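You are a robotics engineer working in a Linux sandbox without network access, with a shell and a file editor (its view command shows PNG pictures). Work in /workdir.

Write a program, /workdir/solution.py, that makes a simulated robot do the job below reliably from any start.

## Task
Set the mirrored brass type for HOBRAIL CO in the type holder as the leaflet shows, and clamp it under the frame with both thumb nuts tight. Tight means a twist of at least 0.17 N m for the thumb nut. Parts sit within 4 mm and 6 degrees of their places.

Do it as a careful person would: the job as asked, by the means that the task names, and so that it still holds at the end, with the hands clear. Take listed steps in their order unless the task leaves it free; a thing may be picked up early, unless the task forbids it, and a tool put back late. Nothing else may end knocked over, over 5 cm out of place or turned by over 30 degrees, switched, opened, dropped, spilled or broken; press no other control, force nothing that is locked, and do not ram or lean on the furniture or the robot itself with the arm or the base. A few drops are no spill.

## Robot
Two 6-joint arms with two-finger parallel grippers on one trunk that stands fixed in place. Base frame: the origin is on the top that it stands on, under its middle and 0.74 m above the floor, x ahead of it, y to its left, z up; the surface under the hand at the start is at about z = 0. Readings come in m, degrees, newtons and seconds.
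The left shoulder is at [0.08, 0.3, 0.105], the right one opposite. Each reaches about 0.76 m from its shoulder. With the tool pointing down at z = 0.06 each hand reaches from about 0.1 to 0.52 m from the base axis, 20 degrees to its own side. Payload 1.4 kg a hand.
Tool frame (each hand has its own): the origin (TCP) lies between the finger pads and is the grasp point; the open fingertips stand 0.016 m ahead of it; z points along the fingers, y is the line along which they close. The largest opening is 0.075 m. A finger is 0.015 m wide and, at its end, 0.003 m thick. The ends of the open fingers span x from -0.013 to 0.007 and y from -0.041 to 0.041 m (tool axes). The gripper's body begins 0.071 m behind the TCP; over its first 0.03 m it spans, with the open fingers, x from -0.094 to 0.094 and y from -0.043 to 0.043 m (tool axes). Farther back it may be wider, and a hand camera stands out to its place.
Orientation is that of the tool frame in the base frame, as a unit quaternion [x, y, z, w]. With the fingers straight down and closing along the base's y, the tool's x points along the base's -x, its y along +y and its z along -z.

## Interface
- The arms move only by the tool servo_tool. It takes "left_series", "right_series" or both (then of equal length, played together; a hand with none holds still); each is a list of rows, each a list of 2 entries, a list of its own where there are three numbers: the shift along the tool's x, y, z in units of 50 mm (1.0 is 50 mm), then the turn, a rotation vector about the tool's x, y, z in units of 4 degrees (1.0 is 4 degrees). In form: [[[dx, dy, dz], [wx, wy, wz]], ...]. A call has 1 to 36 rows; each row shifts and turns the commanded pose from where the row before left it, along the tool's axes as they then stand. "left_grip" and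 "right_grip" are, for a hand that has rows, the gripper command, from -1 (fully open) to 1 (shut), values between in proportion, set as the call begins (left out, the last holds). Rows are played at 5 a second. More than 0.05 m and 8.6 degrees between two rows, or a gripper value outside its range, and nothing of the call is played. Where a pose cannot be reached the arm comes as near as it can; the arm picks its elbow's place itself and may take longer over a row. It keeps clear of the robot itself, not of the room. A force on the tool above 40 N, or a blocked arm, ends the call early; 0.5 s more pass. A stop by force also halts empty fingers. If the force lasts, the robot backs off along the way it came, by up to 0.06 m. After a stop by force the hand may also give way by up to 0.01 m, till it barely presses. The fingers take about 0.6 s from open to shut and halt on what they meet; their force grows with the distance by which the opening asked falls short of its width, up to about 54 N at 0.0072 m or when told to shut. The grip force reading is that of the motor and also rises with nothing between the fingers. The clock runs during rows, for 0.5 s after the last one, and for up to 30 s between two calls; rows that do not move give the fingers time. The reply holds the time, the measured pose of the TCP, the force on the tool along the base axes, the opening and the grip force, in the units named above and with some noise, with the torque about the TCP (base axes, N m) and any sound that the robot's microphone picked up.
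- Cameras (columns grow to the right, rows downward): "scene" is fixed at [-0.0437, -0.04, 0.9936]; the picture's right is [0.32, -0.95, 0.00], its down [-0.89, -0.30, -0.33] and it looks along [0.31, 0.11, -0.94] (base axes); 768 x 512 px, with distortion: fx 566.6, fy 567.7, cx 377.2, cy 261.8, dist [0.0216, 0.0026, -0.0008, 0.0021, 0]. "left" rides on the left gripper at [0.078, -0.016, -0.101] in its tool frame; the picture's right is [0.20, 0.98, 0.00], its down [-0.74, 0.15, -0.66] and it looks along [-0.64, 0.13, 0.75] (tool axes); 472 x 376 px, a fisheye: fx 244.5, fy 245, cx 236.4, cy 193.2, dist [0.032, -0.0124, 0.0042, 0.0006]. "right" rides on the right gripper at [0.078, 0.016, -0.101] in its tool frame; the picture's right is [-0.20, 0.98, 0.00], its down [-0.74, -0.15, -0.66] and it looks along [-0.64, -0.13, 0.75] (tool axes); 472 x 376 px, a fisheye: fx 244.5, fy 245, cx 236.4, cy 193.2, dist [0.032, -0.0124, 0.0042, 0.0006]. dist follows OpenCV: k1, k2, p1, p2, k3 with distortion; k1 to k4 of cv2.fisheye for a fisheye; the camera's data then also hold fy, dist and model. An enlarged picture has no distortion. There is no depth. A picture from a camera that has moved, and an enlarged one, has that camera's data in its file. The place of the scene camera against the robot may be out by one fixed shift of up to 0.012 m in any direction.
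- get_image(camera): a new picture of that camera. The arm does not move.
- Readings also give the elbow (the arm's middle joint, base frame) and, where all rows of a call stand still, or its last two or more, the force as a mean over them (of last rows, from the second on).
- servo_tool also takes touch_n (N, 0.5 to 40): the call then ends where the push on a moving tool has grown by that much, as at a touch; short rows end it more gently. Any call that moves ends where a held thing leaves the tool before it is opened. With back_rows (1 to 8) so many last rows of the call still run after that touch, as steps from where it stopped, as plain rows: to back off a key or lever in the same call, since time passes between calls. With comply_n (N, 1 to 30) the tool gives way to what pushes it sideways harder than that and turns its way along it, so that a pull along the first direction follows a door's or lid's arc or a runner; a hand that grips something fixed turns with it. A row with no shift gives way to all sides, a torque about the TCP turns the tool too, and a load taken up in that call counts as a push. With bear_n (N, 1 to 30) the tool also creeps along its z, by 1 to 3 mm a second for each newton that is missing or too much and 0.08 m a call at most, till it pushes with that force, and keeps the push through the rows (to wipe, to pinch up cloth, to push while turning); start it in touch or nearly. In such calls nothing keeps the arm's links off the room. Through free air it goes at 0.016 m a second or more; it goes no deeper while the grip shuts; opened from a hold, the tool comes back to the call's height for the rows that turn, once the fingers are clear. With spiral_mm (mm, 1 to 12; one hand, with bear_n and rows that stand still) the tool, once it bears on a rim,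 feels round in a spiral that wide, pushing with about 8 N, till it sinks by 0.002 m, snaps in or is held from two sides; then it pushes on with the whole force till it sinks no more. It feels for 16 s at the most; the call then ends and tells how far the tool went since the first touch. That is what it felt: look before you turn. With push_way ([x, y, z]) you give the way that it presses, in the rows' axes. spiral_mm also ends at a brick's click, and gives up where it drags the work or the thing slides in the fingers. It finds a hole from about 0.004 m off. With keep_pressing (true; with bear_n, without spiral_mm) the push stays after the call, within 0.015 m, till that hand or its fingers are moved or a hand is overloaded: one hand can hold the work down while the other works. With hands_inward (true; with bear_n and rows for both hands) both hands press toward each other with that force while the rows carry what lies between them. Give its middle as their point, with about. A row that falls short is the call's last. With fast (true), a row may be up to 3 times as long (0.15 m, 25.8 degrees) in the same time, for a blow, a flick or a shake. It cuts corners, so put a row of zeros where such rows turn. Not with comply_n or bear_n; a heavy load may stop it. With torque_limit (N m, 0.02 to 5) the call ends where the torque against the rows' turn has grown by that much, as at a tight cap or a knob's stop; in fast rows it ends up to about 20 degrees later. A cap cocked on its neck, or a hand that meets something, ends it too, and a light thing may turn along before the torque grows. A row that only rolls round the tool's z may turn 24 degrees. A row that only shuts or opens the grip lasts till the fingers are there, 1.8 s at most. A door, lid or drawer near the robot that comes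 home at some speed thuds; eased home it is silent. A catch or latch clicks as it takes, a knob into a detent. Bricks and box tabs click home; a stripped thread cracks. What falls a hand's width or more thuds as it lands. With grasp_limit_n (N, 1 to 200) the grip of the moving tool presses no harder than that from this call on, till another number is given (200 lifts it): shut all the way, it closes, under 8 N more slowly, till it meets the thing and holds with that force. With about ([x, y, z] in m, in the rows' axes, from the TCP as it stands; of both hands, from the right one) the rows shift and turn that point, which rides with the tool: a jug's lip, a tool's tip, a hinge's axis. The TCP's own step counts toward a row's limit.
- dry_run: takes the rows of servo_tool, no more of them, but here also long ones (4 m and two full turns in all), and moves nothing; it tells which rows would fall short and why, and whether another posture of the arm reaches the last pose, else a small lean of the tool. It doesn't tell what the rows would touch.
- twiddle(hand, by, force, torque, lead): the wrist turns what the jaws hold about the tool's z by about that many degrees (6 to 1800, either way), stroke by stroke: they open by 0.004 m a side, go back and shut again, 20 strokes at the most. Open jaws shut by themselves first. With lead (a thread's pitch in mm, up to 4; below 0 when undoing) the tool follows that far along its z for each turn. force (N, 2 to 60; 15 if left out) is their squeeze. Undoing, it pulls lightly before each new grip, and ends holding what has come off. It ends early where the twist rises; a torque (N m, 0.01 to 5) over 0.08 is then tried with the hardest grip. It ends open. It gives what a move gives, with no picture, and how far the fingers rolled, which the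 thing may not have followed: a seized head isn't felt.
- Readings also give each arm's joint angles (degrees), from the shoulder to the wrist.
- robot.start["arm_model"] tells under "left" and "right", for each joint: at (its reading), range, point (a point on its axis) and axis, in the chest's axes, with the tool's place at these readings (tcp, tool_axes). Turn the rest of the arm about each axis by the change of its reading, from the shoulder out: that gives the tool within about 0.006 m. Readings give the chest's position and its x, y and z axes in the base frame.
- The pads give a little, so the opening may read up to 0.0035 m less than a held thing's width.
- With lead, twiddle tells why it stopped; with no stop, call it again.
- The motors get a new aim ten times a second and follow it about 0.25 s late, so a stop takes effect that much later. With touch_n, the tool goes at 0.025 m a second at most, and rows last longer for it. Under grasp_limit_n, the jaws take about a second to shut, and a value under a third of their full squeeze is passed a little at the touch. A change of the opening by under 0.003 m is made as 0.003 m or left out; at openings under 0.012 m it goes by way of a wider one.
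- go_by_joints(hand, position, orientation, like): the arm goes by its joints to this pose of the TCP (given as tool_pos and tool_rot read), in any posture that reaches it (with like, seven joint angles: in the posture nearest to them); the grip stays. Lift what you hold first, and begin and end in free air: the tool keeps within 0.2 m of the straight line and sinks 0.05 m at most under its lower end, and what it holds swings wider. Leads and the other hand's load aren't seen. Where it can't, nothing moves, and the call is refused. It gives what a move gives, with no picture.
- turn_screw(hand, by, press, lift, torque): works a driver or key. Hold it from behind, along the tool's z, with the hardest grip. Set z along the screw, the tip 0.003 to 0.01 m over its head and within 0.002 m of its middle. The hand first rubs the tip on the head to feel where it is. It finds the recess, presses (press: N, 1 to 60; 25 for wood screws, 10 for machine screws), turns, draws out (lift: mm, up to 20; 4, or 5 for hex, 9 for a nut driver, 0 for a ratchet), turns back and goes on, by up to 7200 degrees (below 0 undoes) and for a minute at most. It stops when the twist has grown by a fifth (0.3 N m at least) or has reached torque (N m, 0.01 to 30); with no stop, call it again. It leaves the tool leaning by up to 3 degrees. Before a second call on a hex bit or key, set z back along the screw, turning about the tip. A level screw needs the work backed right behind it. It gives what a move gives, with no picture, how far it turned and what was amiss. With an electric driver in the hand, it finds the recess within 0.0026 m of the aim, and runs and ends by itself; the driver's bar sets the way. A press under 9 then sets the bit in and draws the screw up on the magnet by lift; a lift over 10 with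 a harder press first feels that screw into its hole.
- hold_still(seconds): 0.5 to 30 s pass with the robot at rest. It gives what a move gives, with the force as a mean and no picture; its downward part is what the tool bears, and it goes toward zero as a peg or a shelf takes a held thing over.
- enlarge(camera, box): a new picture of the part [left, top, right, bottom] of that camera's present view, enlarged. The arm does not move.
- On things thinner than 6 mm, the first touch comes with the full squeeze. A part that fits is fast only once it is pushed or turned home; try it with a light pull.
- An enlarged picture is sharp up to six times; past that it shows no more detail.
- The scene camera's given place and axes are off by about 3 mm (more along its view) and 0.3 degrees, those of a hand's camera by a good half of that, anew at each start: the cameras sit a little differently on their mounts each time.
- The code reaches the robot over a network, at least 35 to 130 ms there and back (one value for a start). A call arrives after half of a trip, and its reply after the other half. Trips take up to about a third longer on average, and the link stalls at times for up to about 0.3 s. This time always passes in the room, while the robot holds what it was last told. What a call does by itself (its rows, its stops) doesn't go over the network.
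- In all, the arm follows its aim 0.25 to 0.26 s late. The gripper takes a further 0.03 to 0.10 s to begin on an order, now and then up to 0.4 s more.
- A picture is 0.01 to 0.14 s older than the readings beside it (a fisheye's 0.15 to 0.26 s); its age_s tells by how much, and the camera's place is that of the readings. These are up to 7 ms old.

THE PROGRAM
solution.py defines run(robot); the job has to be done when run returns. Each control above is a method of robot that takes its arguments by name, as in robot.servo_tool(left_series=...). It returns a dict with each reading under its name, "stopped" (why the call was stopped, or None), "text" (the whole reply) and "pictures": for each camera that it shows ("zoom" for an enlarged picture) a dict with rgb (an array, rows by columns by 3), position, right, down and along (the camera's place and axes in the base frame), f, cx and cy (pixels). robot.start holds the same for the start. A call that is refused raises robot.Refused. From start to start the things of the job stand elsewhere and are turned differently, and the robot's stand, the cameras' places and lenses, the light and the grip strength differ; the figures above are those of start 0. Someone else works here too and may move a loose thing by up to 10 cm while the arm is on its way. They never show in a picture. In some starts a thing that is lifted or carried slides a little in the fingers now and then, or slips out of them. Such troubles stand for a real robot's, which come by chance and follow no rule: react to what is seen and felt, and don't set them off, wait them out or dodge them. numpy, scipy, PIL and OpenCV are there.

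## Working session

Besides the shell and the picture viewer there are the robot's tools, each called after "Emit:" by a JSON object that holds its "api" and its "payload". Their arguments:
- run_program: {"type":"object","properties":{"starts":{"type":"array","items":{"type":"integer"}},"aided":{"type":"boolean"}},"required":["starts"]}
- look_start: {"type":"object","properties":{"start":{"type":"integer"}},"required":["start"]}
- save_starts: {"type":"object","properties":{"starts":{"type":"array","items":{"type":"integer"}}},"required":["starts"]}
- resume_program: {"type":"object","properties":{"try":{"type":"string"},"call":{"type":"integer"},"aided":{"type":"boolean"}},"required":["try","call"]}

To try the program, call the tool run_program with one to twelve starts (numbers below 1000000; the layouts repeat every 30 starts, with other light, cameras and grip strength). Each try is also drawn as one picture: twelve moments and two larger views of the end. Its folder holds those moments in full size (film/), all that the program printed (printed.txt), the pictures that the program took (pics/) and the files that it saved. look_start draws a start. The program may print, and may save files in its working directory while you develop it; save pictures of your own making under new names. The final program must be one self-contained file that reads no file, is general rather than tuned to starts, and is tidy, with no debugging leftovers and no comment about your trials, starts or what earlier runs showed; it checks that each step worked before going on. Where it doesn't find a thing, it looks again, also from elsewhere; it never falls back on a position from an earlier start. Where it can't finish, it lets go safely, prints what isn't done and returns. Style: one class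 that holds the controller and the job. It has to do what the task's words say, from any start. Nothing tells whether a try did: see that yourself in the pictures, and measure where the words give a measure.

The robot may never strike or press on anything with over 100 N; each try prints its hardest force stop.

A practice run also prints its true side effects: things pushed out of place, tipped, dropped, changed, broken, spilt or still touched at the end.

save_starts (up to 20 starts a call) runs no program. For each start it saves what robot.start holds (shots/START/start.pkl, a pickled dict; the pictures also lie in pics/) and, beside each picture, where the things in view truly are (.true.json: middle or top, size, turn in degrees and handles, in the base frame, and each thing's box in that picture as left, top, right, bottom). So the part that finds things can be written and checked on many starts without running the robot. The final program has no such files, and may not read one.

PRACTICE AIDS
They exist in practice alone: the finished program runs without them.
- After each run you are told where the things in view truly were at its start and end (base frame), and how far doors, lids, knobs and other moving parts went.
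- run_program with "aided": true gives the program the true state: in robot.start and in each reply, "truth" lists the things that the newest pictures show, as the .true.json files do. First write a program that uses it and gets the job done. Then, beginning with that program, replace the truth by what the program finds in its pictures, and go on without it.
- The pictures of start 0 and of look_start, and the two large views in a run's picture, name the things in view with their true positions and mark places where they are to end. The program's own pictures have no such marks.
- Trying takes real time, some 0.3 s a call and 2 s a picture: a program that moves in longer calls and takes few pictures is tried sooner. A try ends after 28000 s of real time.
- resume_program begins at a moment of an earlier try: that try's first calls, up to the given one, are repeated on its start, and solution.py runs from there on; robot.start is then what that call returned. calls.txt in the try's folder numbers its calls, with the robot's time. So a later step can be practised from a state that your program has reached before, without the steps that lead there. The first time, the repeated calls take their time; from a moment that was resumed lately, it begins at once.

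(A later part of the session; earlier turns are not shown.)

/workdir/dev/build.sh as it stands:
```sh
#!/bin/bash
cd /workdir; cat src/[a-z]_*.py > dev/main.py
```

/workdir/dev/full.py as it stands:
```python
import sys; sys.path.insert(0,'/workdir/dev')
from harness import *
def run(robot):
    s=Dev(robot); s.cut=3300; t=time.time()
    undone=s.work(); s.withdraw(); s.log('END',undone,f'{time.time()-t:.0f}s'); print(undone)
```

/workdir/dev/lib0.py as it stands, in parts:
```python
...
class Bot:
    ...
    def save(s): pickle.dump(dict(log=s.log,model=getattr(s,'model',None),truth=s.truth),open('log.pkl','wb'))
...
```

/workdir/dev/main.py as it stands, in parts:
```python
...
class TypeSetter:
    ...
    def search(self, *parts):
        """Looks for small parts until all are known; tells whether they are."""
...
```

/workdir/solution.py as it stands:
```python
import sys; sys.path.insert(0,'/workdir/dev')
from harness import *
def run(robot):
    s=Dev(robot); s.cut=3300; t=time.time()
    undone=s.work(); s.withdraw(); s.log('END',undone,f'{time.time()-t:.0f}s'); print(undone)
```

```bash
cd /workdir && python3 - <<'E'
import ast,re
src=open('dev/main.py').read(); tree=ast.parse(src)
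names=[n.name for n in ast.walk(tree) if isinstance(n,(ast.FunctionDef,ast.ClassDef))]
for n in tree.body:
    if isinstance(n,ast.Assign):
        for t in n.targets: names+=[e.id for e in ast.walk(t) if isinstance(e,ast.Name)]
    if isinstance(n,(ast.Import,ast.ImportFrom)): names+=[a.asname or a.name for a in n.names]
print('unused',[n for n in names if len(re.findall(r'\b'+n+r'\b',src))<2])
for f in ast.walk(tree):
    if isinstance(f,ast.FunctionDef):
        st={e.id for e in ast.walk(f) if isinstance(e,ast.Name) and isinstance(e.ctx,ast.Store)}|{a.arg for a in f.args.args}
        ld={e.id for e in ast.walk(f) if isinstance(e,ast.Name) and isinstance(e.ctx,ast.Load)}
        if st-ld-{'_','self'}: print(f.name,st-ld-{'_','self'})
L=src.split('\n'); print(len(L),max(map(len,L)),[i+1 for i,l in enumerate(L) if len(l)>140])
print([l for l in L if re.search(r'open\(|pickle|import os|truth|time\.',l)])
print([i for i in range(len(L)-2) if L[i]==L[i+1]=='' and L[i+2].startswith('    ')])
E
grep -n "#" dev/main.py | cut -c1-150 | head -40
```

```text
unused ['__init__']
2047 144 [270, 976, 1930]
[]
[]
25:# The likely sizes of an arm's unknown errors: six joint offsets, the sag of three joints and a shift of the whole.
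28:# The line in the leaflet's order, from the reader's right; "_" is the spacer.
31:# Outlines of the mirrored faces seen from above, as x y pairs.
57:# A finger's corners in the tool frame as (x, distance outward from its pad, z).
247:        # To be set, a block must stand proud of the fingers on the side that meets its neighbour.
312:        # Held a little off its middle, the frame shows the end of its window to the hand's camera.
382:    # ---- Kinematics ----
493:    # ---- Motion ----
526:            # A long roll is taken in stages, since the short way round may lead into the wrist's stop.
547:            # Out at its side the arm swings drawn in, to keep off whatever stands beside the bench.
568:    # ---- Pictures ----
653:    # ---- Model fitting ----
763:    # ---- Search on a plane ----
836:    # ---- Calibration ----
902:    # ---- The bench ----
1031:    # ---- Loose parts ----
1043:        # Steel may mirror the wooden table, so a golden tint counts only a little against it.
1232:    # ---- Planning ----
1322:    # ---- Picking and carrying ----
1474:    # ---- Cramped parts ----
1530:            # The tool swings along with the arm, so that it keeps its lean toward the arm's base.
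1574:    # ---- Fetching ----
1594:                # Only from its rests does the frame come level into the fingers.
1602:    # ---- Working in the holder ----
1743:        # No block stands farther from its place than the one after it, and hairline gaps are none.
1791:    # ---- The nuts ----
1868:                # The fingers go back raised, clear of the type beside the nut.
1901:    # ---- The job ----
```

```bash
cd /workdir && dev/build.sh && cp dev/main.py solution.py && cp dev/main.py dev/eval1.py && python3 -c "import solution" && rm -rf __pycache__
```

```text
(no output)
```

Emit:
{"api": "run_program", "payload": {"starts": [20,21,22,23,24,25,26,27,28,29], "aided": false}}

```text
start 20: the program ran to its end; ended at 1782 s after 1000 calls; force stops 0; side effects: none; picture: runs/070_start20/film.png
truly, at the start (base frame, m): type holder middle [0.275, 0.09, 0.03], turned -90.0 degrees; letter h block middle [0.319, -0.182, 0.024], turned -27.0 degrees; letter o block middle [0.259, 0.462, 0.024], turned 131.0 degrees; letter b block middle [0.422, -0.171, 0.024], turned -42.0 degrees; letter r block middle [0.476, 0.347, 0.024], turned -103.0 degrees; letter a block middle [0.146, 0.305, 0.011], turned -106.0 degrees; letter i block middle [0.309, -0.062, 0.024], turned -100.0 degrees; letter l block middle [0.465, -0.107, 0.024], turned 23.0 degrees; spacer block middle [0.24, 0.331, 0.024], turned 135.0 degrees; letter c block middle [0.252, -0.197, 0.024], turned 18.0 degrees; letter o block middle [0.448, 0.131, 0.024], turned -150.0 degrees; clamp frame middle [0.38, 0.09, 0.024], turned -90.0 degrees; thumb nut middle [0.455, 0.237, 0.02], turned -137.0 degrees; thumb nut middle [0.44, -0.048, 0.02], turned -176.0 degrees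; type board middle [0.345, 0.09, 0.01], turned -90.0 degrees; blue t-shirt middle [0.282, -0.519, 0.032], its own corners (two of the hem, then the upper outer ends) [[0.361, -0.515, 0.001], [0.289, -0.523, 0.001], [0.233, -0.421, 0.001], [0.337, -0.596, 0.001]], the middle of its top edge [0.198, -0.497, 0.005], 20% lying open
truly, at the end (base frame, m): type holder middle [0.275, 0.09, 0.03], turned -90.0 degrees; letter h block middle [0.276, 0.012, 0.036], turned 90.0 degrees; letter o block middle [0.275, 0.165, 0.036], turned -90.0 degrees; letter b block middle [0.275, 0.05, 0.036], turned -90.0 degrees; letter r block middle [0.275, 0.066, 0.036], turned -90.0 degrees; letter a block middle [0.275, 0.085, 0.036], turned -90.0 degrees; letter i block middle [0.275, 0.102, 0.036], turned -90.0 degrees; letter l block middle [0.275, 0.115, 0.036], turned -90.0 degrees; spacer block middle [0.275, 0.129, 0.036], turned 90.0 degrees; letter c block middle [0.275, 0.145, 0.036], turned -90.0 degrees; letter o block middle [0.275, 0.032, 0.036], turned 90.0 degrees; clamp frame middle [0.276, 0.09, 0.038], turned -90.0 degrees; thumb nut middle [0.275, 0.205, 0.049], turned -58.0 degrees; thumb nut middle [0.275, -0.025, 0.049], turned 128.0 degrees; blue t-shirt middle [0.282, -0.519, 0.032], its own corners (two of the hem, then the upper outer ends) [[0.361, -0.515, 0.001], [0.289, -0.523, 0.001], [0.233, -0.421, 0.001], [0.337, -0.596, 0.001]], the middle of its top edge [0.198, -0.497, 0.005], 20% lying open
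The type is set and clamped.

start 21: the program ran to its end; ended at 1464 s after 854 calls; force stops 0; side effects: none; picture: runs/070_start21/film.png
truly, at the start (base frame, m): type holder middle [0.215, -0.018, 0.03], turned 108.0 degrees; letter h block middle [0.223, -0.199, 0.024], turned 31.0 degrees; letter o block middle [0.247, 0.516, 0.024], turned -50.0 degrees; letter b block middle [0.347, -0.145, 0.024], turned 147.0 degrees; letter r block middle [0.428, 0.408, 0.024], turned 63.0 degrees; letter a block middle [0.24, 0.33, 0.024], turned -90.0 degrees; letter i block middle [0.404, 0.137, 0.024], turned 60.0 degrees; letter l block middle [0.414, 0.097, 0.024], turned -91.0 degrees; spacer block middle [0.184, 0.359, 0.024], turned -91.0 degrees; letter c block middle [0.245, -0.247, 0.024], turned 66.0 degrees; letter o block middle [0.337, 0.334, 0.024], turned 2.0 degrees; clamp frame middle [0.33, 0.14, 0.024], turned -90.0 degrees; thumb nut middle [0.437, 0.23, 0.02], turned 164.0 degrees; thumb nut middle [0.411, 0.001, 0.02], turned -149.0 degrees; type board middle [0.295, 0.14, 0.01], turned -90.0 degrees; type leaflet middle [0.565, 0.14, 0.133], turned -90.0 degrees
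truly, at the end (base frame, m): type holder middle [0.215, -0.018, 0.03], turned 108.0 degrees; letter h block middle [0.24, -0.092, 0.036], turned 108.0 degrees; letter o block middle [0.191, 0.055, 0.036], turned -72.0 degrees; letter b block middle [0.228, -0.056, 0.036], turned -72.0 degrees; letter r block middle [0.223, -0.041, 0.036], turned -72.0 degrees; letter a block middle [0.216, -0.023, 0.036], turned -72.0 degrees; letter i block middle [0.211, -0.007, 0.036], turned 108.0 degrees; letter l block middle [0.207, 0.006, 0.036], turned -72.0 degrees; spacer block middle [0.203, 0.019, 0.036], turned 108.0 degrees; letter c block middle [0.197, 0.034, 0.036], turned -72.0 degrees; letter o block middle [0.233, -0.073, 0.036], turned -72.0 degrees; clamp frame middle [0.215, -0.018, 0.038], turned -71.0 degrees; thumb nut middle [0.179, 0.091, 0.049], turned -139.0 degrees; thumb nut middle [0.251, -0.127, 0.049], turned 93.0 degrees; blue t-shirt middle [0.232, -0.469, 0.032], its own corners (two of the hem, then the upper outer ends) [[0.311, -0.465, 0.001], [0.239, -0.473, 0.001], [0.183, -0.371, 0.001], [0.287, -0.546, 0.001]], the middle of its top edge [0.148, -0.447, 0.005], 20% lying open
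The type is set and clamped.

start 22: the program ran to its end; ended at 3412 s after 1581 calls; force stops 1, the hardest at 40 N; side effects: none; picture: runs/070_start22/film.png
truly, at the start (base frame, m): type holder middle [0.275, 0.09, 0.03], turned -90.0 degrees; letter h block middle [0.307, -0.286, 0.024], turned -43.0 degrees; letter o block middle [0.291, 0.441, 0.024], turned 151.0 degrees; letter b block middle [0.347, -0.161, 0.024], turned 3.0 degrees; letter r block middle [0.349, 0.402, 0.024], turned 37.0 degrees; letter a block middle [0.245, 0.337, 0.024], turned -15.0 degrees; letter i block middle [0.33, 0.061, 0.024], turned -110.0 degrees; letter l block middle [0.367, -0.081, 0.024], turned 150.0 degrees; spacer block middle [0.154, 0.301, 0.007], turned -21.0 degrees; letter c block middle [0.286, -0.229, 0.024], turned -7.0 degrees; letter o block middle [0.442, 0.222, 0.024], turned -153.0 degrees; clamp frame middle [0.38, 0.09, 0.024], turned -90.0 degrees; thumb nut middle [0.409, 0.272, 0.02], turned -124.0 degrees; thumb nut middle [0.431, 0.056, 0.02], turned 8.0 degrees; type board middle [0.345, 0.09, 0.01], turned -90.0 degrees; blue t-shirt middle [0.282, -0.519, 0.032], its own corners (two of the hem, then the upper outer ends) [[0.361, -0.515, 0.001], [0.289, -0.523, 0.001], [0.233, -0.421, 0.001], [0.337, -0.596, 0.001]], the middle of its top edge [0.198, -0.497, 0.005], 20% lying open
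truly, at the end (base frame, m): type holder middle [0.274, 0.09, 0.03], turned -90.0 degrees; letter h block middle [0.275, 0.012, 0.036], turned 90.0 degrees; letter o block middle [0.291, 0.441, 0.024], turned 151.0 degrees; letter b block middle [0.274, 0.049, 0.036], turned -90.0 degrees; letter r block middle [0.274, 0.065, 0.036], turned -90.0 degrees; letter a block middle [0.274, 0.085, 0.036], turned -90.0 degrees; letter i block middle [0.275, 0.101, 0.036], turned -90.0 degrees; letter l block middle [0.274, 0.115, 0.036], turned -90.0 degrees; spacer block middle [0.131, 0.391, 0.007], turned 61.0 degrees; letter c block middle [0.286, -0.229, 0.024], turned -7.0 degrees; letter o block middle [0.275, 0.031, 0.036], turned 90.0 degrees; clamp frame middle [0.397, 0.074, 0.024], turned -93.0 degrees; thumb nut middle [0.222, 0.473, 0.02], turned -123.0 degrees; thumb nut middle [0.311, 0.296, 0.02], turned -3.0 degrees; blue t-shirt middle [0.282, -0.519, 0.032], its own corners (two of the hem, then the upper outer ends) [[0.361, -0.515, 0.001], [0.289, -0.523, 0.001], [0.233, -0.421, 0.001], [0.337, -0.596, 0.001]], the middle of its top edge [0.198, -0.497, 0.005], 20% lying open
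Not done: spacer, letter C, letter O, frame, right nut, left nut

start 23: the program ran to its end; ended at 1564 s after 916 calls; force stops 0; side effects: none; picture: runs/070_start23/film.png
truly, at the start (base frame, m): type holder middle [0.174, 0.052, 0.03], turned 57.0 degrees; letter h block middle [0.222, -0.305, 0.024], turned 2.0 degrees; letter o block middle [0.275, 0.464, 0.024], turned -26.0 degrees; letter b block middle [0.331, -0.229, 0.024], turned 121.0 degrees; letter r block middle [0.437, 0.346, 0.024], turned -16.0 degrees; letter a block middle [0.143, 0.331, 0.024], turned 22.0 degrees; letter i block middle [0.393, -0.125, 0.024], turned -127.0 degrees; letter l block middle [0.354, -0.116, 0.024], turned 146.0 degrees; spacer block middle [0.189, 0.333, 0.024], turned -148.0 degrees; letter c block middle [0.263, -0.208, 0.024], turned 119.0 degrees; letter o block middle [0.376, 0.07, 0.024], turned -179.0 degrees; clamp frame middle [0.327, 0.087, 0.024], turned -90.0 degrees; thumb nut middle [0.26, 0.234, 0.02], turned 95.0 degrees; thumb nut middle [0.416, -0.075, 0.02], turned 92.0 degrees; type board middle [0.292, 0.087, 0.01], turned -90.0 degrees; type leaflet middle [0.572, 0.067, 0.133], turned -90.0 degrees
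truly, at the end (base frame, m): type holder middle [0.169, 0.052, 0.03], turned 55.0 degrees; letter h block middle [0.125, -0.012, 0.036], turned -125.0 degrees; letter o block middle [0.212, 0.113, 0.036], turned -125.0 degrees; letter b block middle [0.146, 0.018, 0.036], turned -125.0 degrees; letter r block middle [0.155, 0.032, 0.036], turned -125.0 degrees; letter a block middle [0.166, 0.048, 0.036], turned -125.0 degrees; letter i block middle [0.176, 0.061, 0.036], turned -125.0 degrees; letter l block middle [0.184, 0.072, 0.036], turned -125.0 degrees; spacer block middle [0.191, 0.083, 0.036], turned -125.0 degrees; letter c block middle [0.201, 0.097, 0.036], turned -125.0 degrees; letter o block middle [0.135, 0.004, 0.036], turned 55.0 degrees; clamp frame middle [0.17, 0.051, 0.038], turned -125.0 degrees; thumb nut middle [0.235, 0.146, 0.049], turned -81.0 degrees; thumb nut middle [0.104, -0.042, 0.049], turned -44.0 degrees; blue t-shirt middle [0.232, -0.519, 0.032], its own corners (two of the hem, then the upper outer ends) [[0.311, -0.515, 0.001], [0.239, -0.523, 0.001], [0.183, -0.421, 0.001], [0.287, -0.596, 0.001]], the middle of its top edge [0.148, -0.497, 0.005], 20% lying open
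The type is set and clamped.

start 24: the program ran to its end; ended at 1484 s after 809 calls; force stops 0; side effects: none; picture: runs/070_start24/film.png
truly, at the start (base frame, m): type holder middle [0.212, 0.059, 0.03], turned -100.0 degrees; letter h block middle [0.189, -0.167, 0.024], turned 6.0 degrees; letter o block middle [0.208, 0.437, 0.024], turned 132.0 degrees; letter b block middle [0.487, -0.164, 0.024], turned 45.0 degrees; letter r block middle [0.389, 0.436, 0.024], turned -139.0 degrees; letter a block middle [0.22, 0.293, 0.024], turned 124.0 degrees; letter i block middle [0.477, -0.048, 0.024], turned -33.0 degrees; letter l block middle [0.326, -0.088, 0.024], turned -94.0 degrees; spacer block middle [0.29, 0.335, 0.024], turned -90.0 degrees; letter c block middle [0.235, -0.23, 0.024], turned 27.0 degrees; letter o block middle [0.398, 0.247, 0.024], turned 27.0 degrees; clamp frame middle [0.38, 0.09, 0.024], turned -90.0 degrees; thumb nut middle [0.349, 0.272, 0.02], turned 159.0 degrees; thumb nut middle [0.461, 0.108, 0.02], turned -99.0 degrees; type board middle [0.345, 0.09, 0.01], turned -90.0 degrees; blue t-shirt middle [0.282, -0.519, 0.032], its own corners (two of the hem, then the upper outer ends) [[0.361, -0.515, 0.001], [0.289, -0.523, 0.001], [0.233, -0.421, 0.001], [0.337, -0.596, 0.001]], the middle of its top edge [0.198, -0.497, 0.005], 20% lying open
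truly, at the end (base frame, m): type holder middle [0.212, 0.058, 0.03], turned -99.0 degrees; letter h block middle [0.199, -0.019, 0.036], turned 81.0 degrees; letter o block middle [0.224, 0.133, 0.036], turned -99.0 degrees; letter b block middle [0.205, 0.018, 0.036], turned -99.0 degrees; letter r block middle [0.208, 0.034, 0.036], turned -99.0 degrees; letter a block middle [0.211, 0.053, 0.036], turned -99.0 degrees; letter i block middle [0.214, 0.07, 0.036], turned 81.0 degrees; letter l block middle [0.216, 0.083, 0.036], turned -99.0 degrees; spacer block middle [0.218, 0.096, 0.036], turned 81.0 degrees; letter c block middle [0.221, 0.112, 0.036], turned -99.0 degrees; letter o block middle [0.202, 0.001, 0.036], turned -99.0 degrees; clamp frame middle [0.212, 0.059, 0.038], turned -99.0 degrees; thumb nut middle [0.23, 0.171, 0.049], turned -122.0 degrees; thumb nut middle [0.193, -0.055, 0.049], turned 148.0 degrees; blue t-shirt middle [0.282, -0.519, 0.032], its own corners (two of the hem, then the upper outer ends) [[0.361, -0.515, 0.001], [0.289, -0.523, 0.001], [0.233, -0.421, 0.001], [0.337, -0.596, 0.001]], the middle of its top edge [0.198, -0.497, 0.005], 20% lying open
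The type is set and clamped.

start 25: the program ran to its end; ended at 2578 s after 1366 calls; force stops 0; side effects: none; picture: runs/070_start25/film.png
truly, at the start (base frame, m): type holder middle [0.211, 0.092, 0.03], turned -94.0 degrees; letter h block middle [0.295, -0.194, 0.024], turned 56.0 degrees; letter o block middle [0.289, 0.52, 0.024], turned 124.0 degrees; letter b block middle [0.354, -0.204, 0.024], turned -148.0 degrees; letter r block middle [0.419, 0.408, 0.024], turned 78.0 degrees; letter a block middle [0.265, 0.338, 0.024], turned -30.0 degrees; letter i block middle [0.295, 0.143, 0.024], turned 160.0 degrees; letter l block middle [0.296, 0.249, 0.024], turned -69.0 degrees; spacer block middle [0.243, 0.38, 0.024], turned -67.0 degrees; letter c block middle [0.333, -0.135, 0.024], turned 91.0 degrees; letter o block middle [0.446, 0.273, 0.024], turned 71.0 degrees; clamp frame middle [0.38, 0.14, 0.024], turned -90.0 degrees; thumb nut middle [0.483, 0.138, 0.02], turned -107.0 degrees; thumb nut middle [0.468, -0.012, 0.02], turned -120.0 degrees; type board middle [0.345, 0.14, 0.01], turned -90.0 degrees; blue t-shirt middle [0.282, -0.469, 0.032], its own corners (two of the hem, then the upper outer ends) [[0.361, -0.465, 0.001], [0.289, -0.473, 0.001], [0.233, -0.371, 0.001], [0.337, -0.546, 0.001]], the middle of its top edge [0.198, -0.447, 0.005], 20% lying open
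truly, at the end (base frame, m): type holder middle [0.21, 0.092, 0.03], turned -94.0 degrees; letter o block middle [0.215, 0.167, 0.036], turned 85.0 degrees; letter r block middle [0.208, 0.067, 0.036], turned -94.0 degrees; letter a block middle [0.209, 0.087, 0.036], turned -94.0 degrees; letter i block middle [0.21, 0.104, 0.036], turned 86.0 degrees; letter l block middle [0.211, 0.117, 0.036], turned -94.0 degrees; spacer block middle [0.212, 0.13, 0.036], turned 86.0 degrees; letter c block middle [0.213, 0.147, 0.036], turned -94.0 degrees; letter o block middle [0.206, 0.033, 0.036], turned 86.0 degrees; clamp frame middle [0.21, 0.091, 0.038], turned -94.0 degrees; thumb nut middle [0.217, 0.206, 0.049], turned -18.0 degrees; thumb nut middle [0.202, -0.023, 0.049], turned -153.0 degrees; blue t-shirt middle [0.282, -0.469, 0.032], its own corners (two of the hem, then the upper outer ends) [[0.361, -0.465, 0.001], [0.289, -0.473, 0.001], [0.233, -0.371, 0.001], [0.337, -0.546, 0.001]], the middle of its top edge [0.198, -0.447, 0.005], 20% lying open
The type is set and clamped.

start 26: the program ran to its end; ended at 4678 s after 2536 calls; force stops 0; side effects: none; picture: runs/070_start26/film.png
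truly, at the start (base frame, m): type holder middle [0.238, 0.107, 0.03], turned -60.0 degrees; letter h block middle [0.199, -0.204, 0.024], turned 122.0 degrees; letter o block middle [0.324, 0.444, 0.024], turned 168.0 degrees; letter b block middle [0.471, -0.191, 0.024], turned -33.0 degrees; letter r block middle [0.448, 0.37, 0.024], turned 55.0 degrees; letter a block middle [0.206, 0.282, 0.024], turned 61.0 degrees; letter i block middle [0.435, -0.11, 0.024], turned -18.0 degrees; letter l block middle [0.432, -0.062, 0.024], turned -174.0 degrees; spacer block middle [0.288, 0.316, 0.024], turned -94.0 degrees; letter c block middle [0.257, -0.3, 0.024], turned -103.0 degrees; letter o block middle [0.492, 0.143, 0.024], turned -22.0 degrees; clamp frame middle [0.38, 0.09, 0.024], turned -90.0 degrees; thumb nut middle [0.455, 0.189, 0.02], turned 59.0 degrees; thumb nut middle [0.487, -0.049, 0.02], turned -29.0 degrees; type board middle [0.345, 0.09, 0.01], turned -90.0 degrees; blue t-shirt middle [0.282, -0.519, 0.032], its own corners (two of the hem, then the upper outer ends) [[0.361, -0.515, 0.001], [0.289, -0.523, 0.001], [0.233, -0.421, 0.001], [0.337, -0.596, 0.001]], the middle of its top edge [0.198, -0.497, 0.005], 20% lying open
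truly, at the end (base frame, m): type holder middle [0.238, 0.107, 0.03], turned -60.0 degrees; letter o block middle [0.201, 0.172, 0.036], turned 120.0 degrees; letter b block middle [0.259, 0.072, 0.036], turned -60.0 degrees; letter r block middle [0.25, 0.086, 0.036], turned -60.0 degrees; letter a block middle [0.241, 0.102, 0.036], turned -60.0 degrees; letter i block middle [0.232, 0.117, 0.036], turned 120.0 degrees; letter l block middle [0.226, 0.128, 0.036], turned -60.0 degrees; spacer block middle [0.219, 0.14, 0.036], turned 120.0 degrees; letter c block middle [0.211, 0.154, 0.036], turned -60.0 degrees; letter o block middle [0.268, 0.056, 0.036], turned -60.0 degrees; clamp frame middle [0.218, 0.14, 0.045], turned -59.0 degrees; thumb nut middle [0.309, 0.222, 0.035], turned -81.0 degrees; thumb nut middle [0.308, 0.227, 0.02], turned -96.0 degrees; blue t-shirt middle [0.282, -0.519, 0.032], its own corners (two of the hem, then the upper outer ends) [[0.361, -0.515, 0.001], [0.289, -0.523, 0.001], [0.233, -0.421, 0.001], [0.337, -0.596, 0.001]], the middle of its top edge [0.198, -0.497, 0.005], 20% lying open
Not done: right nut, left nut

start 27: the program ran to its end; ended at 1737 s after 957 calls; force stops 0; side effects: none; picture: runs/070_start27/film.png
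truly, at the start (base frame, m): type holder middle [0.262, -0.059, 0.03], turned -89.0 degrees; letter h block middle [0.298, -0.419, 0.024], turned -68.0 degrees; letter o block middle [0.254, 0.246, 0.024], turned 26.0 degrees; letter b block middle [0.363, -0.295, 0.024], turned 14.0 degrees; letter r block middle [0.37, 0.167, 0.024], turned -1.0 degrees; letter a block middle [0.189, 0.137, 0.024], turned -12.0 degrees; letter i block middle [0.448, -0.114, 0.024], turned -107.0 degrees; letter l block middle [0.427, -0.222, 0.024], turned 99.0 degrees; spacer block middle [0.244, 0.181, 0.024], turned 173.0 degrees; letter c block middle [0.222, -0.412, 0.024], turned 67.0 degrees; letter o block middle [0.44, 0.082, 0.024], turned 176.0 degrees; clamp frame middle [0.367, -0.057, 0.024], turned -89.0 degrees; thumb nut middle [0.467, 0.037, 0.02], turned -59.0 degrees; thumb nut middle [0.439, -0.077, 0.02], turned 20.0 degrees; type board middle [0.332, -0.057, 0.01], turned -89.0 degrees; type leaflet middle [0.615, -0.06, 0.133], turned -90.0 degrees
truly, at the end (base frame, m): type holder middle [0.263, -0.059, 0.03], turned -89.0 degrees; letter h block middle [0.265, -0.137, 0.036], turned 91.0 degrees; letter o block middle [0.261, 0.017, 0.036], turned -89.0 degrees; letter b block middle [0.264, -0.1, 0.036], turned -89.0 degrees; letter r block middle [0.263, -0.084, 0.036], turned -89.0 degrees; letter a block middle [0.263, -0.064, 0.036], turned -89.0 degrees; letter i block middle [0.263, -0.047, 0.036], turned -89.0 degrees; letter l block middle [0.262, -0.034, 0.036], turned -89.0 degrees; spacer block middle [0.262, -0.021, 0.036], turned -89.0 degrees; letter c block middle [0.261, -0.004, 0.036], turned -89.0 degrees; letter o block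 middle [0.264, -0.118, 0.036], turned 91.0 degrees; clamp frame middle [0.262, -0.059, 0.038], turned -89.0 degrees; thumb nut middle [0.26, 0.055, 0.049], turned 38.0 degrees; thumb nut middle [0.265, -0.174, 0.049], turned -49.0 degrees; blue t-shirt middle [0.282, -0.669, 0.032], its own corners (two of the hem, then the upper outer ends) [[0.361, -0.665, 0.001], [0.289, -0.673, 0.001], [0.233, -0.571, 0.001], [0.337, -0.746, 0.001]], the middle of its top edge [0.198, -0.647, 0.005], 20% lying open
The type is set and clamped.

start 28: the program ran to its end; ended at 1485 s after 844 calls; force stops 0; side effects: none; picture: runs/070_start28/film.png
truly, at the start (base frame, m): type holder middle [0.218, 0.047, 0.03], turned -93.0 degrees; letter h block middle [0.304, -0.179, 0.024], turned 46.0 degrees; letter o block middle [0.211, 0.427, 0.024], turned -124.0 degrees; letter b block middle [0.344, -0.224, 0.024], turned -160.0 degrees; letter r block middle [0.453, 0.375, 0.024], turned -166.0 degrees; letter a block middle [0.288, 0.304, 0.024], turned -173.0 degrees; letter i block middle [0.338, -0.094, 0.024], turned 153.0 degrees; letter l block middle [0.454, 0.056, 0.024], turned -13.0 degrees; spacer block middle [0.221, 0.295, 0.024], turned 30.0 degrees; letter c block middle [0.243, -0.272, 0.024], turned -159.0 degrees; letter o block middle [0.441, 0.149, 0.024], turned 107.0 degrees; clamp frame middle [0.38, 0.09, 0.024], turned -90.0 degrees; thumb nut middle [0.316, 0.118, 0.02], turned 96.0 degrees; thumb nut middle [0.323, -0.008, 0.02], turned -178.0 degrees; type board middle [0.345, 0.09, 0.01], turned -90.0 degrees; blue t-shirt middle [0.282, -0.519, 0.032], its own corners (two of the hem, then the upper outer ends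) [[0.361, -0.515, 0.001], [0.289, -0.523, 0.001], [0.233, -0.421, 0.001], [0.337, -0.596, 0.001]], the middle of its top edge [0.198, -0.497, 0.005], 20% lying open
truly, at the end (base frame, m): type holder middle [0.219, 0.046, 0.03], turned -93.0 degrees; letter h block middle [0.214, -0.031, 0.036], turned 87.0 degrees; letter o block middle [0.223, 0.122, 0.036], turned 87.0 degrees; letter b block middle [0.217, 0.006, 0.036], turned -93.0 degrees; letter r block middle [0.217, 0.022, 0.036], turned -93.0 degrees; letter a block middle [0.218, 0.041, 0.036], turned -93.0 degrees; letter i block middle [0.219, 0.058, 0.036], turned -93.0 degrees; letter l block middle [0.22, 0.071, 0.036], turned -93.0 degrees; spacer block middle [0.221, 0.085, 0.036], turned -93.0 degrees; letter c block middle [0.221, 0.102, 0.036], turned -93.0 degrees; letter o block middle [0.216, -0.012, 0.036], turned 87.0 degrees; clamp frame middle [0.219, 0.047, 0.038], turned -93.0 degrees; thumb nut middle [0.225, 0.161, 0.049], turned 4.0 degrees; thumb nut middle [0.213, -0.068, 0.049], turned 86.0 degrees; blue t-shirt middle [0.282, -0.519, 0.032], its own corners (two of the hem, then the upper outer ends) [[0.361, -0.515, 0.001], [0.289, -0.523, 0.001], [0.233, -0.421, 0.001], [0.337, -0.596, 0.001]], the middle of its top edge [0.198, -0.497, 0.005], 20% lying open
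The type is set and clamped.

start 29: the program ran to its end; ended at 1636 s after 881 calls; force stops 0; side effects: none; picture: runs/070_start29/film.png
truly, at the start (base frame, m): type holder middle [0.211, 0.017, 0.03], turned 77.0 degrees; letter h block middle [0.216, -0.221, 0.024], turned -114.0 degrees; letter o block middle [0.307, 0.496, 0.024], turned 127.0 degrees; letter b block middle [0.341, -0.218, 0.024], turned -56.0 degrees; letter r block middle [0.417, 0.474, 0.024], turned 80.0 degrees; letter a block middle [0.199, 0.351, 0.024], turned 7.0 degrees; letter i block middle [0.295, 0.022, 0.024], turned 171.0 degrees; letter l block middle [0.43, 0.113, 0.024], turned 167.0 degrees; spacer block middle [0.29, 0.35, 0.024], turned -143.0 degrees; letter c block middle [0.319, -0.127, 0.024], turned 158.0 degrees; letter o block middle [0.366, 0.299, 0.024], turned 3.0 degrees; clamp frame middle [0.38, 0.14, 0.024], turned -90.0 degrees; thumb nut middle [0.314, 0.213, 0.02], turned 44.0 degrees; thumb nut middle [0.448, 0.01, 0.02], turned 166.0 degrees; type board middle [0.345, 0.14, 0.01], turned -90.0 degrees; blue t-shirt middle [0.282, -0.469, 0.032], its own corners (two of the hem, then the upper outer ends) [[0.361, -0.465, 0.001], [0.289, -0.473, 0.001], [0.233, -0.371, 0.001], [0.337, -0.546, 0.001]], the middle of its top edge [0.198, -0.447, 0.005], 20% lying open
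truly, at the end (base frame, m): type holder middle [0.21, 0.017, 0.03], turned 77.0 degrees; letter h block middle [0.193, -0.059, 0.036], turned -103.0 degrees; letter o block middle [0.227, 0.092, 0.036], turned -103.0 degrees; letter b block middle [0.201, -0.022, 0.036], turned -103.0 degrees; letter r block middle [0.204, -0.006, 0.036], turned -103.0 degrees; letter a block middle [0.208, 0.012, 0.036], turned -103.0 degrees; letter i block middle [0.212, 0.029, 0.036], turned -103.0 degrees; letter l block middle [0.215, 0.042, 0.036], turned -103.0 degrees; spacer block middle [0.218, 0.055, 0.036], turned 77.0 degrees; letter c block middle [0.222, 0.071, 0.036], turned -103.0 degrees; letter o block middle [0.197, -0.04, 0.036], turned -103.0 degrees; clamp frame middle [0.21, 0.017, 0.038], turned -103.0 degrees; thumb nut middle [0.235, 0.129, 0.049], turned 173.0 degrees; thumb nut middle [0.184, -0.095, 0.049], turned -100.0 degrees; blue t-shirt middle [0.282, -0.469, 0.032], its own corners (two of the hem, then the upper outer ends) [[0.361, -0.465, 0.001], [0.289, -0.473, 0.001], [0.233, -0.371, 0.001], [0.337, -0.546, 0.001]], the middle of its top edge [0.198, -0.447, 0.005], 20% lying open
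The type is set and clamped.
```

```bash
cd /workdir; ls runs/070_start26 runs/070_start26/film; ls runs/070_start26/pics | wc -l; ls runs/070_start26/pics | sed -n '1,6p;600,604p'; cat runs/070_start2[256]/printed.txt | head; python3 -c "
from PIL import Image
im=Image.open('runs/070_start26/film.png'); print(im.size); im.thumbnail((1300,1300)); im.convert('RGB').save('/tmp/a.jpg',quality=88)"
```

```text
runs/070_start26:
calls.txt
film
film.png
pics
printed.txt
solution.py

runs/070_start26/film:
00_0s.png
01_83s.png
02_216s.png
03_432s.png
04_826s.png
05_1140s.png
06_1563s.png
07_2149s.png
08_2938s.png
09_3431s.png
10_4010s.png
11_4678s.png
2580
000_left.json
000_left.png
000_right.json
000_right.png
000_scene.json
000_scene.png
1409_zoom.png
1410_zoom.json
1410_zoom.png
1411_zoom.json
1411_zoom.png
Not done: spacer, letter C, letter O, frame, right nut, left nut
The type is set and clamped.
Not done: right nut, left nut
(1280, 1000)
```

View /tmp/a.jpg

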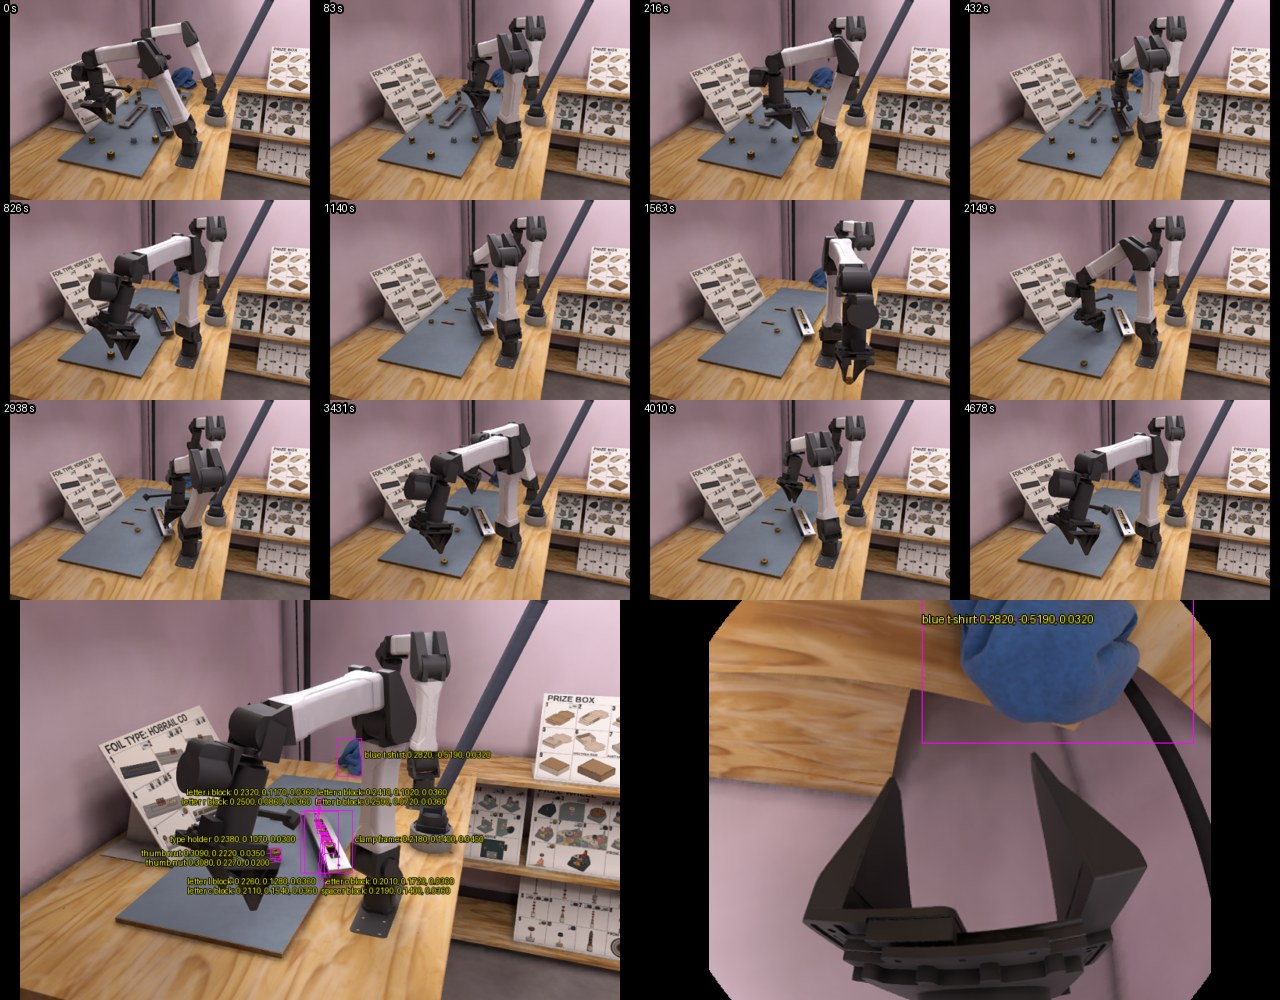

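```bash
cd /workdir && cat > dev/contact.py <<'E'
import sys,json,os
from PIL import Image,ImageDraw
d=sys.argv[1]; size=int(os.environ.get('S',200)); cols=int(os.environ.get('C',6))
nums=[]
for a in sys.argv[2:]:
    p=list(map(int,a.split(':'))); nums+=[p[0]] if len(p)==1 else [n for n in range(p[0],p[1]+1) if os.path.exists(f'{d}/pics/{n:03d}_zoom.png')][::p[2] if len(p)>2 else 1]
T={int(l.split()[0]):l.split()[1] for l in open(d+'/calls.txt') if l.split()[0].isdigit()}
W=Image.new('RGB',(size*cols,size*((len(nums)+cols-1)//cols)))
for k,n in enumerate(nums):
    im=Image.open(f'{d}/pics/{n:03d}_zoom.png').convert('RGB'); im.thumbnail((size,size)); ImageDraw.Draw(im).text((2,2),f'{n} {T.get(n)}',fill=(255,255,0)); W.paste(im,(size*(k%cols),size*(k//cols)))
W.save('/tmp/a.jpg',quality=85); print(len(nums))
E
awk '$2>850 && $2<1150 && /enlarge/' runs/070_start26/calls.txt | awk '{printf "%s:%d ",$1,$2}' | cut -c1-900; ls runs/070_start26/pics | grep -E "^6[01][0-9]_" | head -8; cat runs/070_start26/pics/$(ls runs/070_start26/pics | grep -E "^6[01][0-9]_zoom.json" | head -1) | cut -c1-500
```

```text
508:850 509:850 511:852 512:853 514:854 516:856 518:857 520:859 522:860 524:862 526:863 528:868 530:871 532:872 534:875 538:880 543:897 545:899 547:901 549:902 551:903 555:908 557:913 558:913 560:915 561:916 563:917 565:920 567:925 569:927 571:929 573:932 577:937 580:942 582:944 584:945 588:950 590:954 591:954 592:955 594:956 595:957 597:959 599:961 601:962 603:964 605:965 607:967 610:977 612:979 613:979 615:981 617:983 619:985 621:986 623:988 625:990 628:1000 630:1003 631:1003 633:1005 635:1007 637:1009 639:1011 641:1013 644:1023 646:1026 647:1026 649:1028 651:1030 654:1040 656:1043 657:1043 659:1045 661:1048 664:1058 666:1060 667:1060 669:1062 671:1064 673:1066 675:1068 677:1070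 680:1081 682:1083 683:1083 685:1085 687:1087 689:1089 692:1099 694:1102 695:1102 697:1104 699:1105 701:1108 704:1118 706:1120 707:1121 709:1122 711:1124 713:1126 715:1128 717:1129 719:1132 722:1142 724:1144 725
600_zoom.json
600_zoom.png
604_zoom.json
604_zoom.png
606_zoom.json
606_zoom.png
607_zoom.json
607_zoom.png
{"position": [0.241, 0.4502, 0.1407], "right": [0.0252, 0.9996, 0.0123], "down": [0.727, -0.0268, 0.6861], "along": [0.6862, -0.0084, -0.7274], "f": 684.9, "cx": 207.6, "cy": 329.9, "age_s": 0.195}
```

```bash
cd /workdir && cat > dev/contact.py <<'E'
import sys,json,os,glob
from PIL import Image,ImageDraw
d=sys.argv[1]; size=int(os.environ.get('S',200)); cols=int(os.environ.get('C',6))
calls=[l.split() for l in open(d+'/calls.txt') if 'enlarge' in l]
pics=sorted(glob.glob(d+'/pics/*_zoom.png'),key=lambda f:int(os.path.basename(f).split('_')[0]))
P={int(c[0]):(f,c[1]) for c,f in zip(calls,pics)}
nums=[]
for a in sys.argv[2:]:
    p=list(map(int,a.split(':'))); nums+=[p[0]] if len(p)==1 else [n for n in range(p[0],p[1]+1) if n in P][::p[2] if len(p)>2 else 1]
W=Image.new('RGB',(size*cols,size*((len(nums)+cols-1)//cols)))
for k,n in enumerate(nums):
    im=Image.open(P[n][0]).convert('RGB'); im.thumbnail((size,size)); ImageDraw.Draw(im).text((2,2),f'{n} {P[n][1]}',fill=(255,255,0)); W.paste(im,(size*(k%cols),size*(k//cols)))
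W.save('/tmp/a.jpg',quality=85); print(len(nums),len(calls),len(pics))
E
python3 dev/contact.py runs/070_start26 543:584
```

```text
20 1287 1287
```

View /tmp/a.jpg

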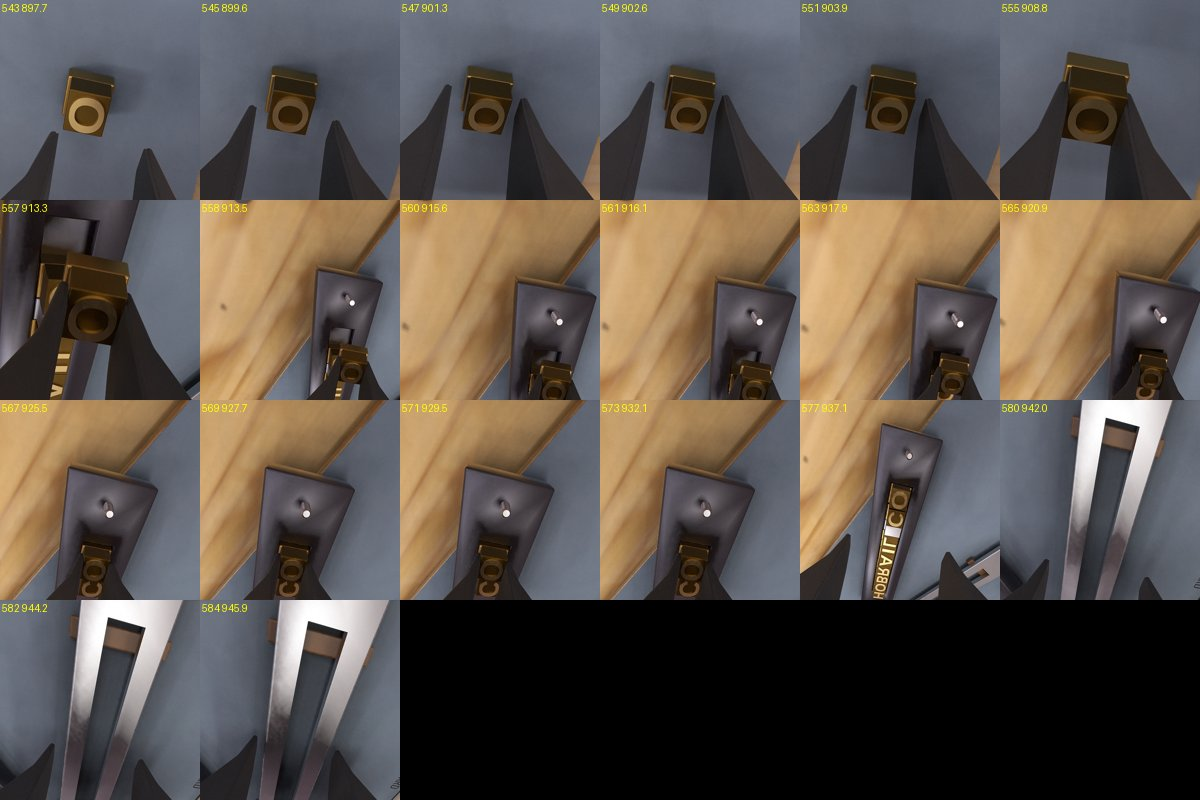

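```bash
cd /workdir && python3 dev/contact.py runs/070_start26 588:607 610 612 625 628 641 644 651 654
```

```text
20 1287 1287
```

View /tmp/a.jpg

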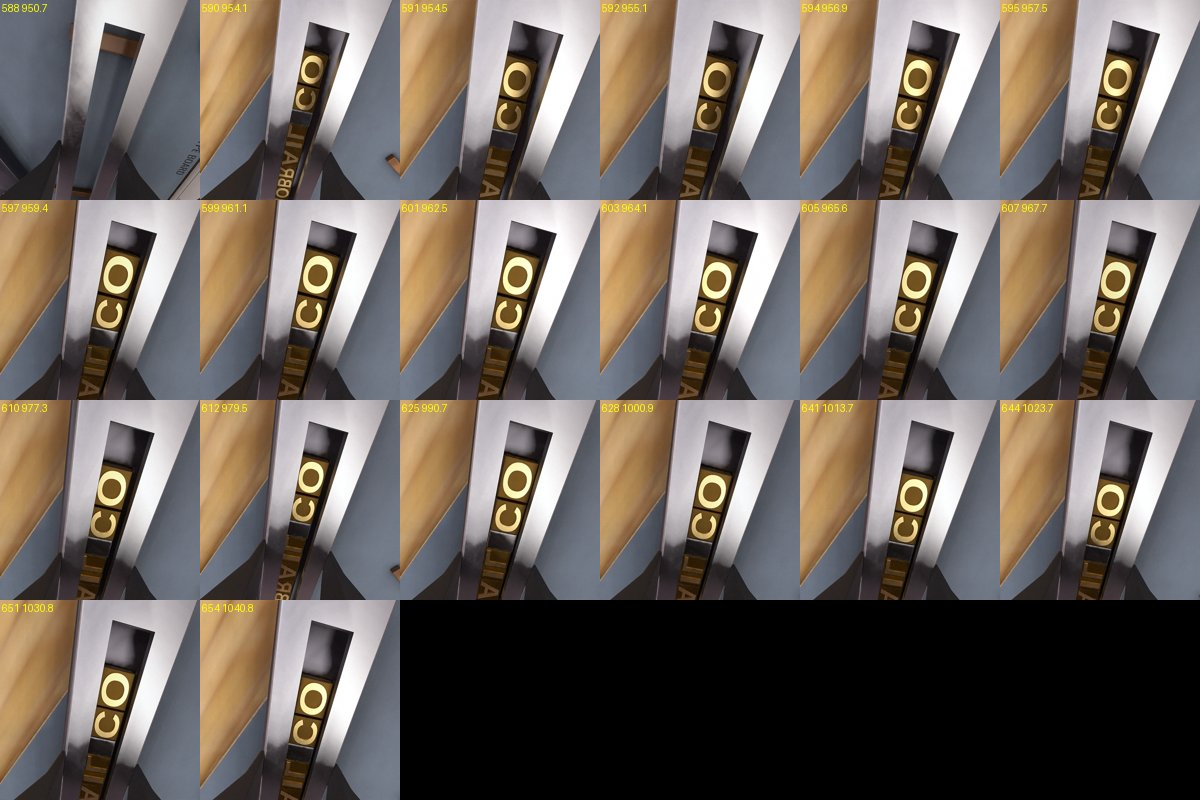

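```bash
cd /workdir && python3 -c "
from PIL import Image
im=Image.open('runs/070_start22/film.png').crop((0,0,1280,600)); im.convert('RGB').save('/tmp/b.jpg',quality=85)"; awk '$2>600 && $2<1500 && /enlarge/' runs/070_start22/calls.txt | awk 'NR%12==1{printf "%s:%d ",$1,$2}'
```

```text
401:602 438:726 461:751 477:783 498:822 516:862 544:956 556:958 593:1071 631:1209 668:1299 699:1371 711:1373 739:1450 766:1495 778:1497 
```

View /tmp/b.jpg

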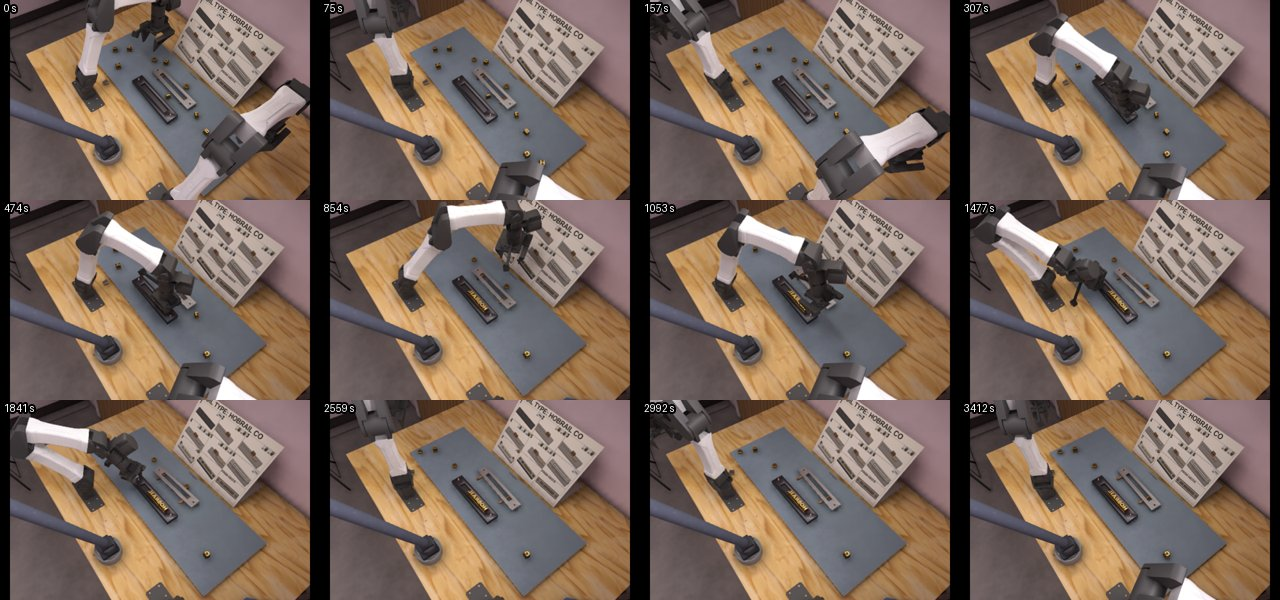

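```bash
cd /workdir && sed -i 's/s.cut=3300/s.cut=1000/' dev/full.py && cp dev/full.py solution.py
```

```text
(no output)
```

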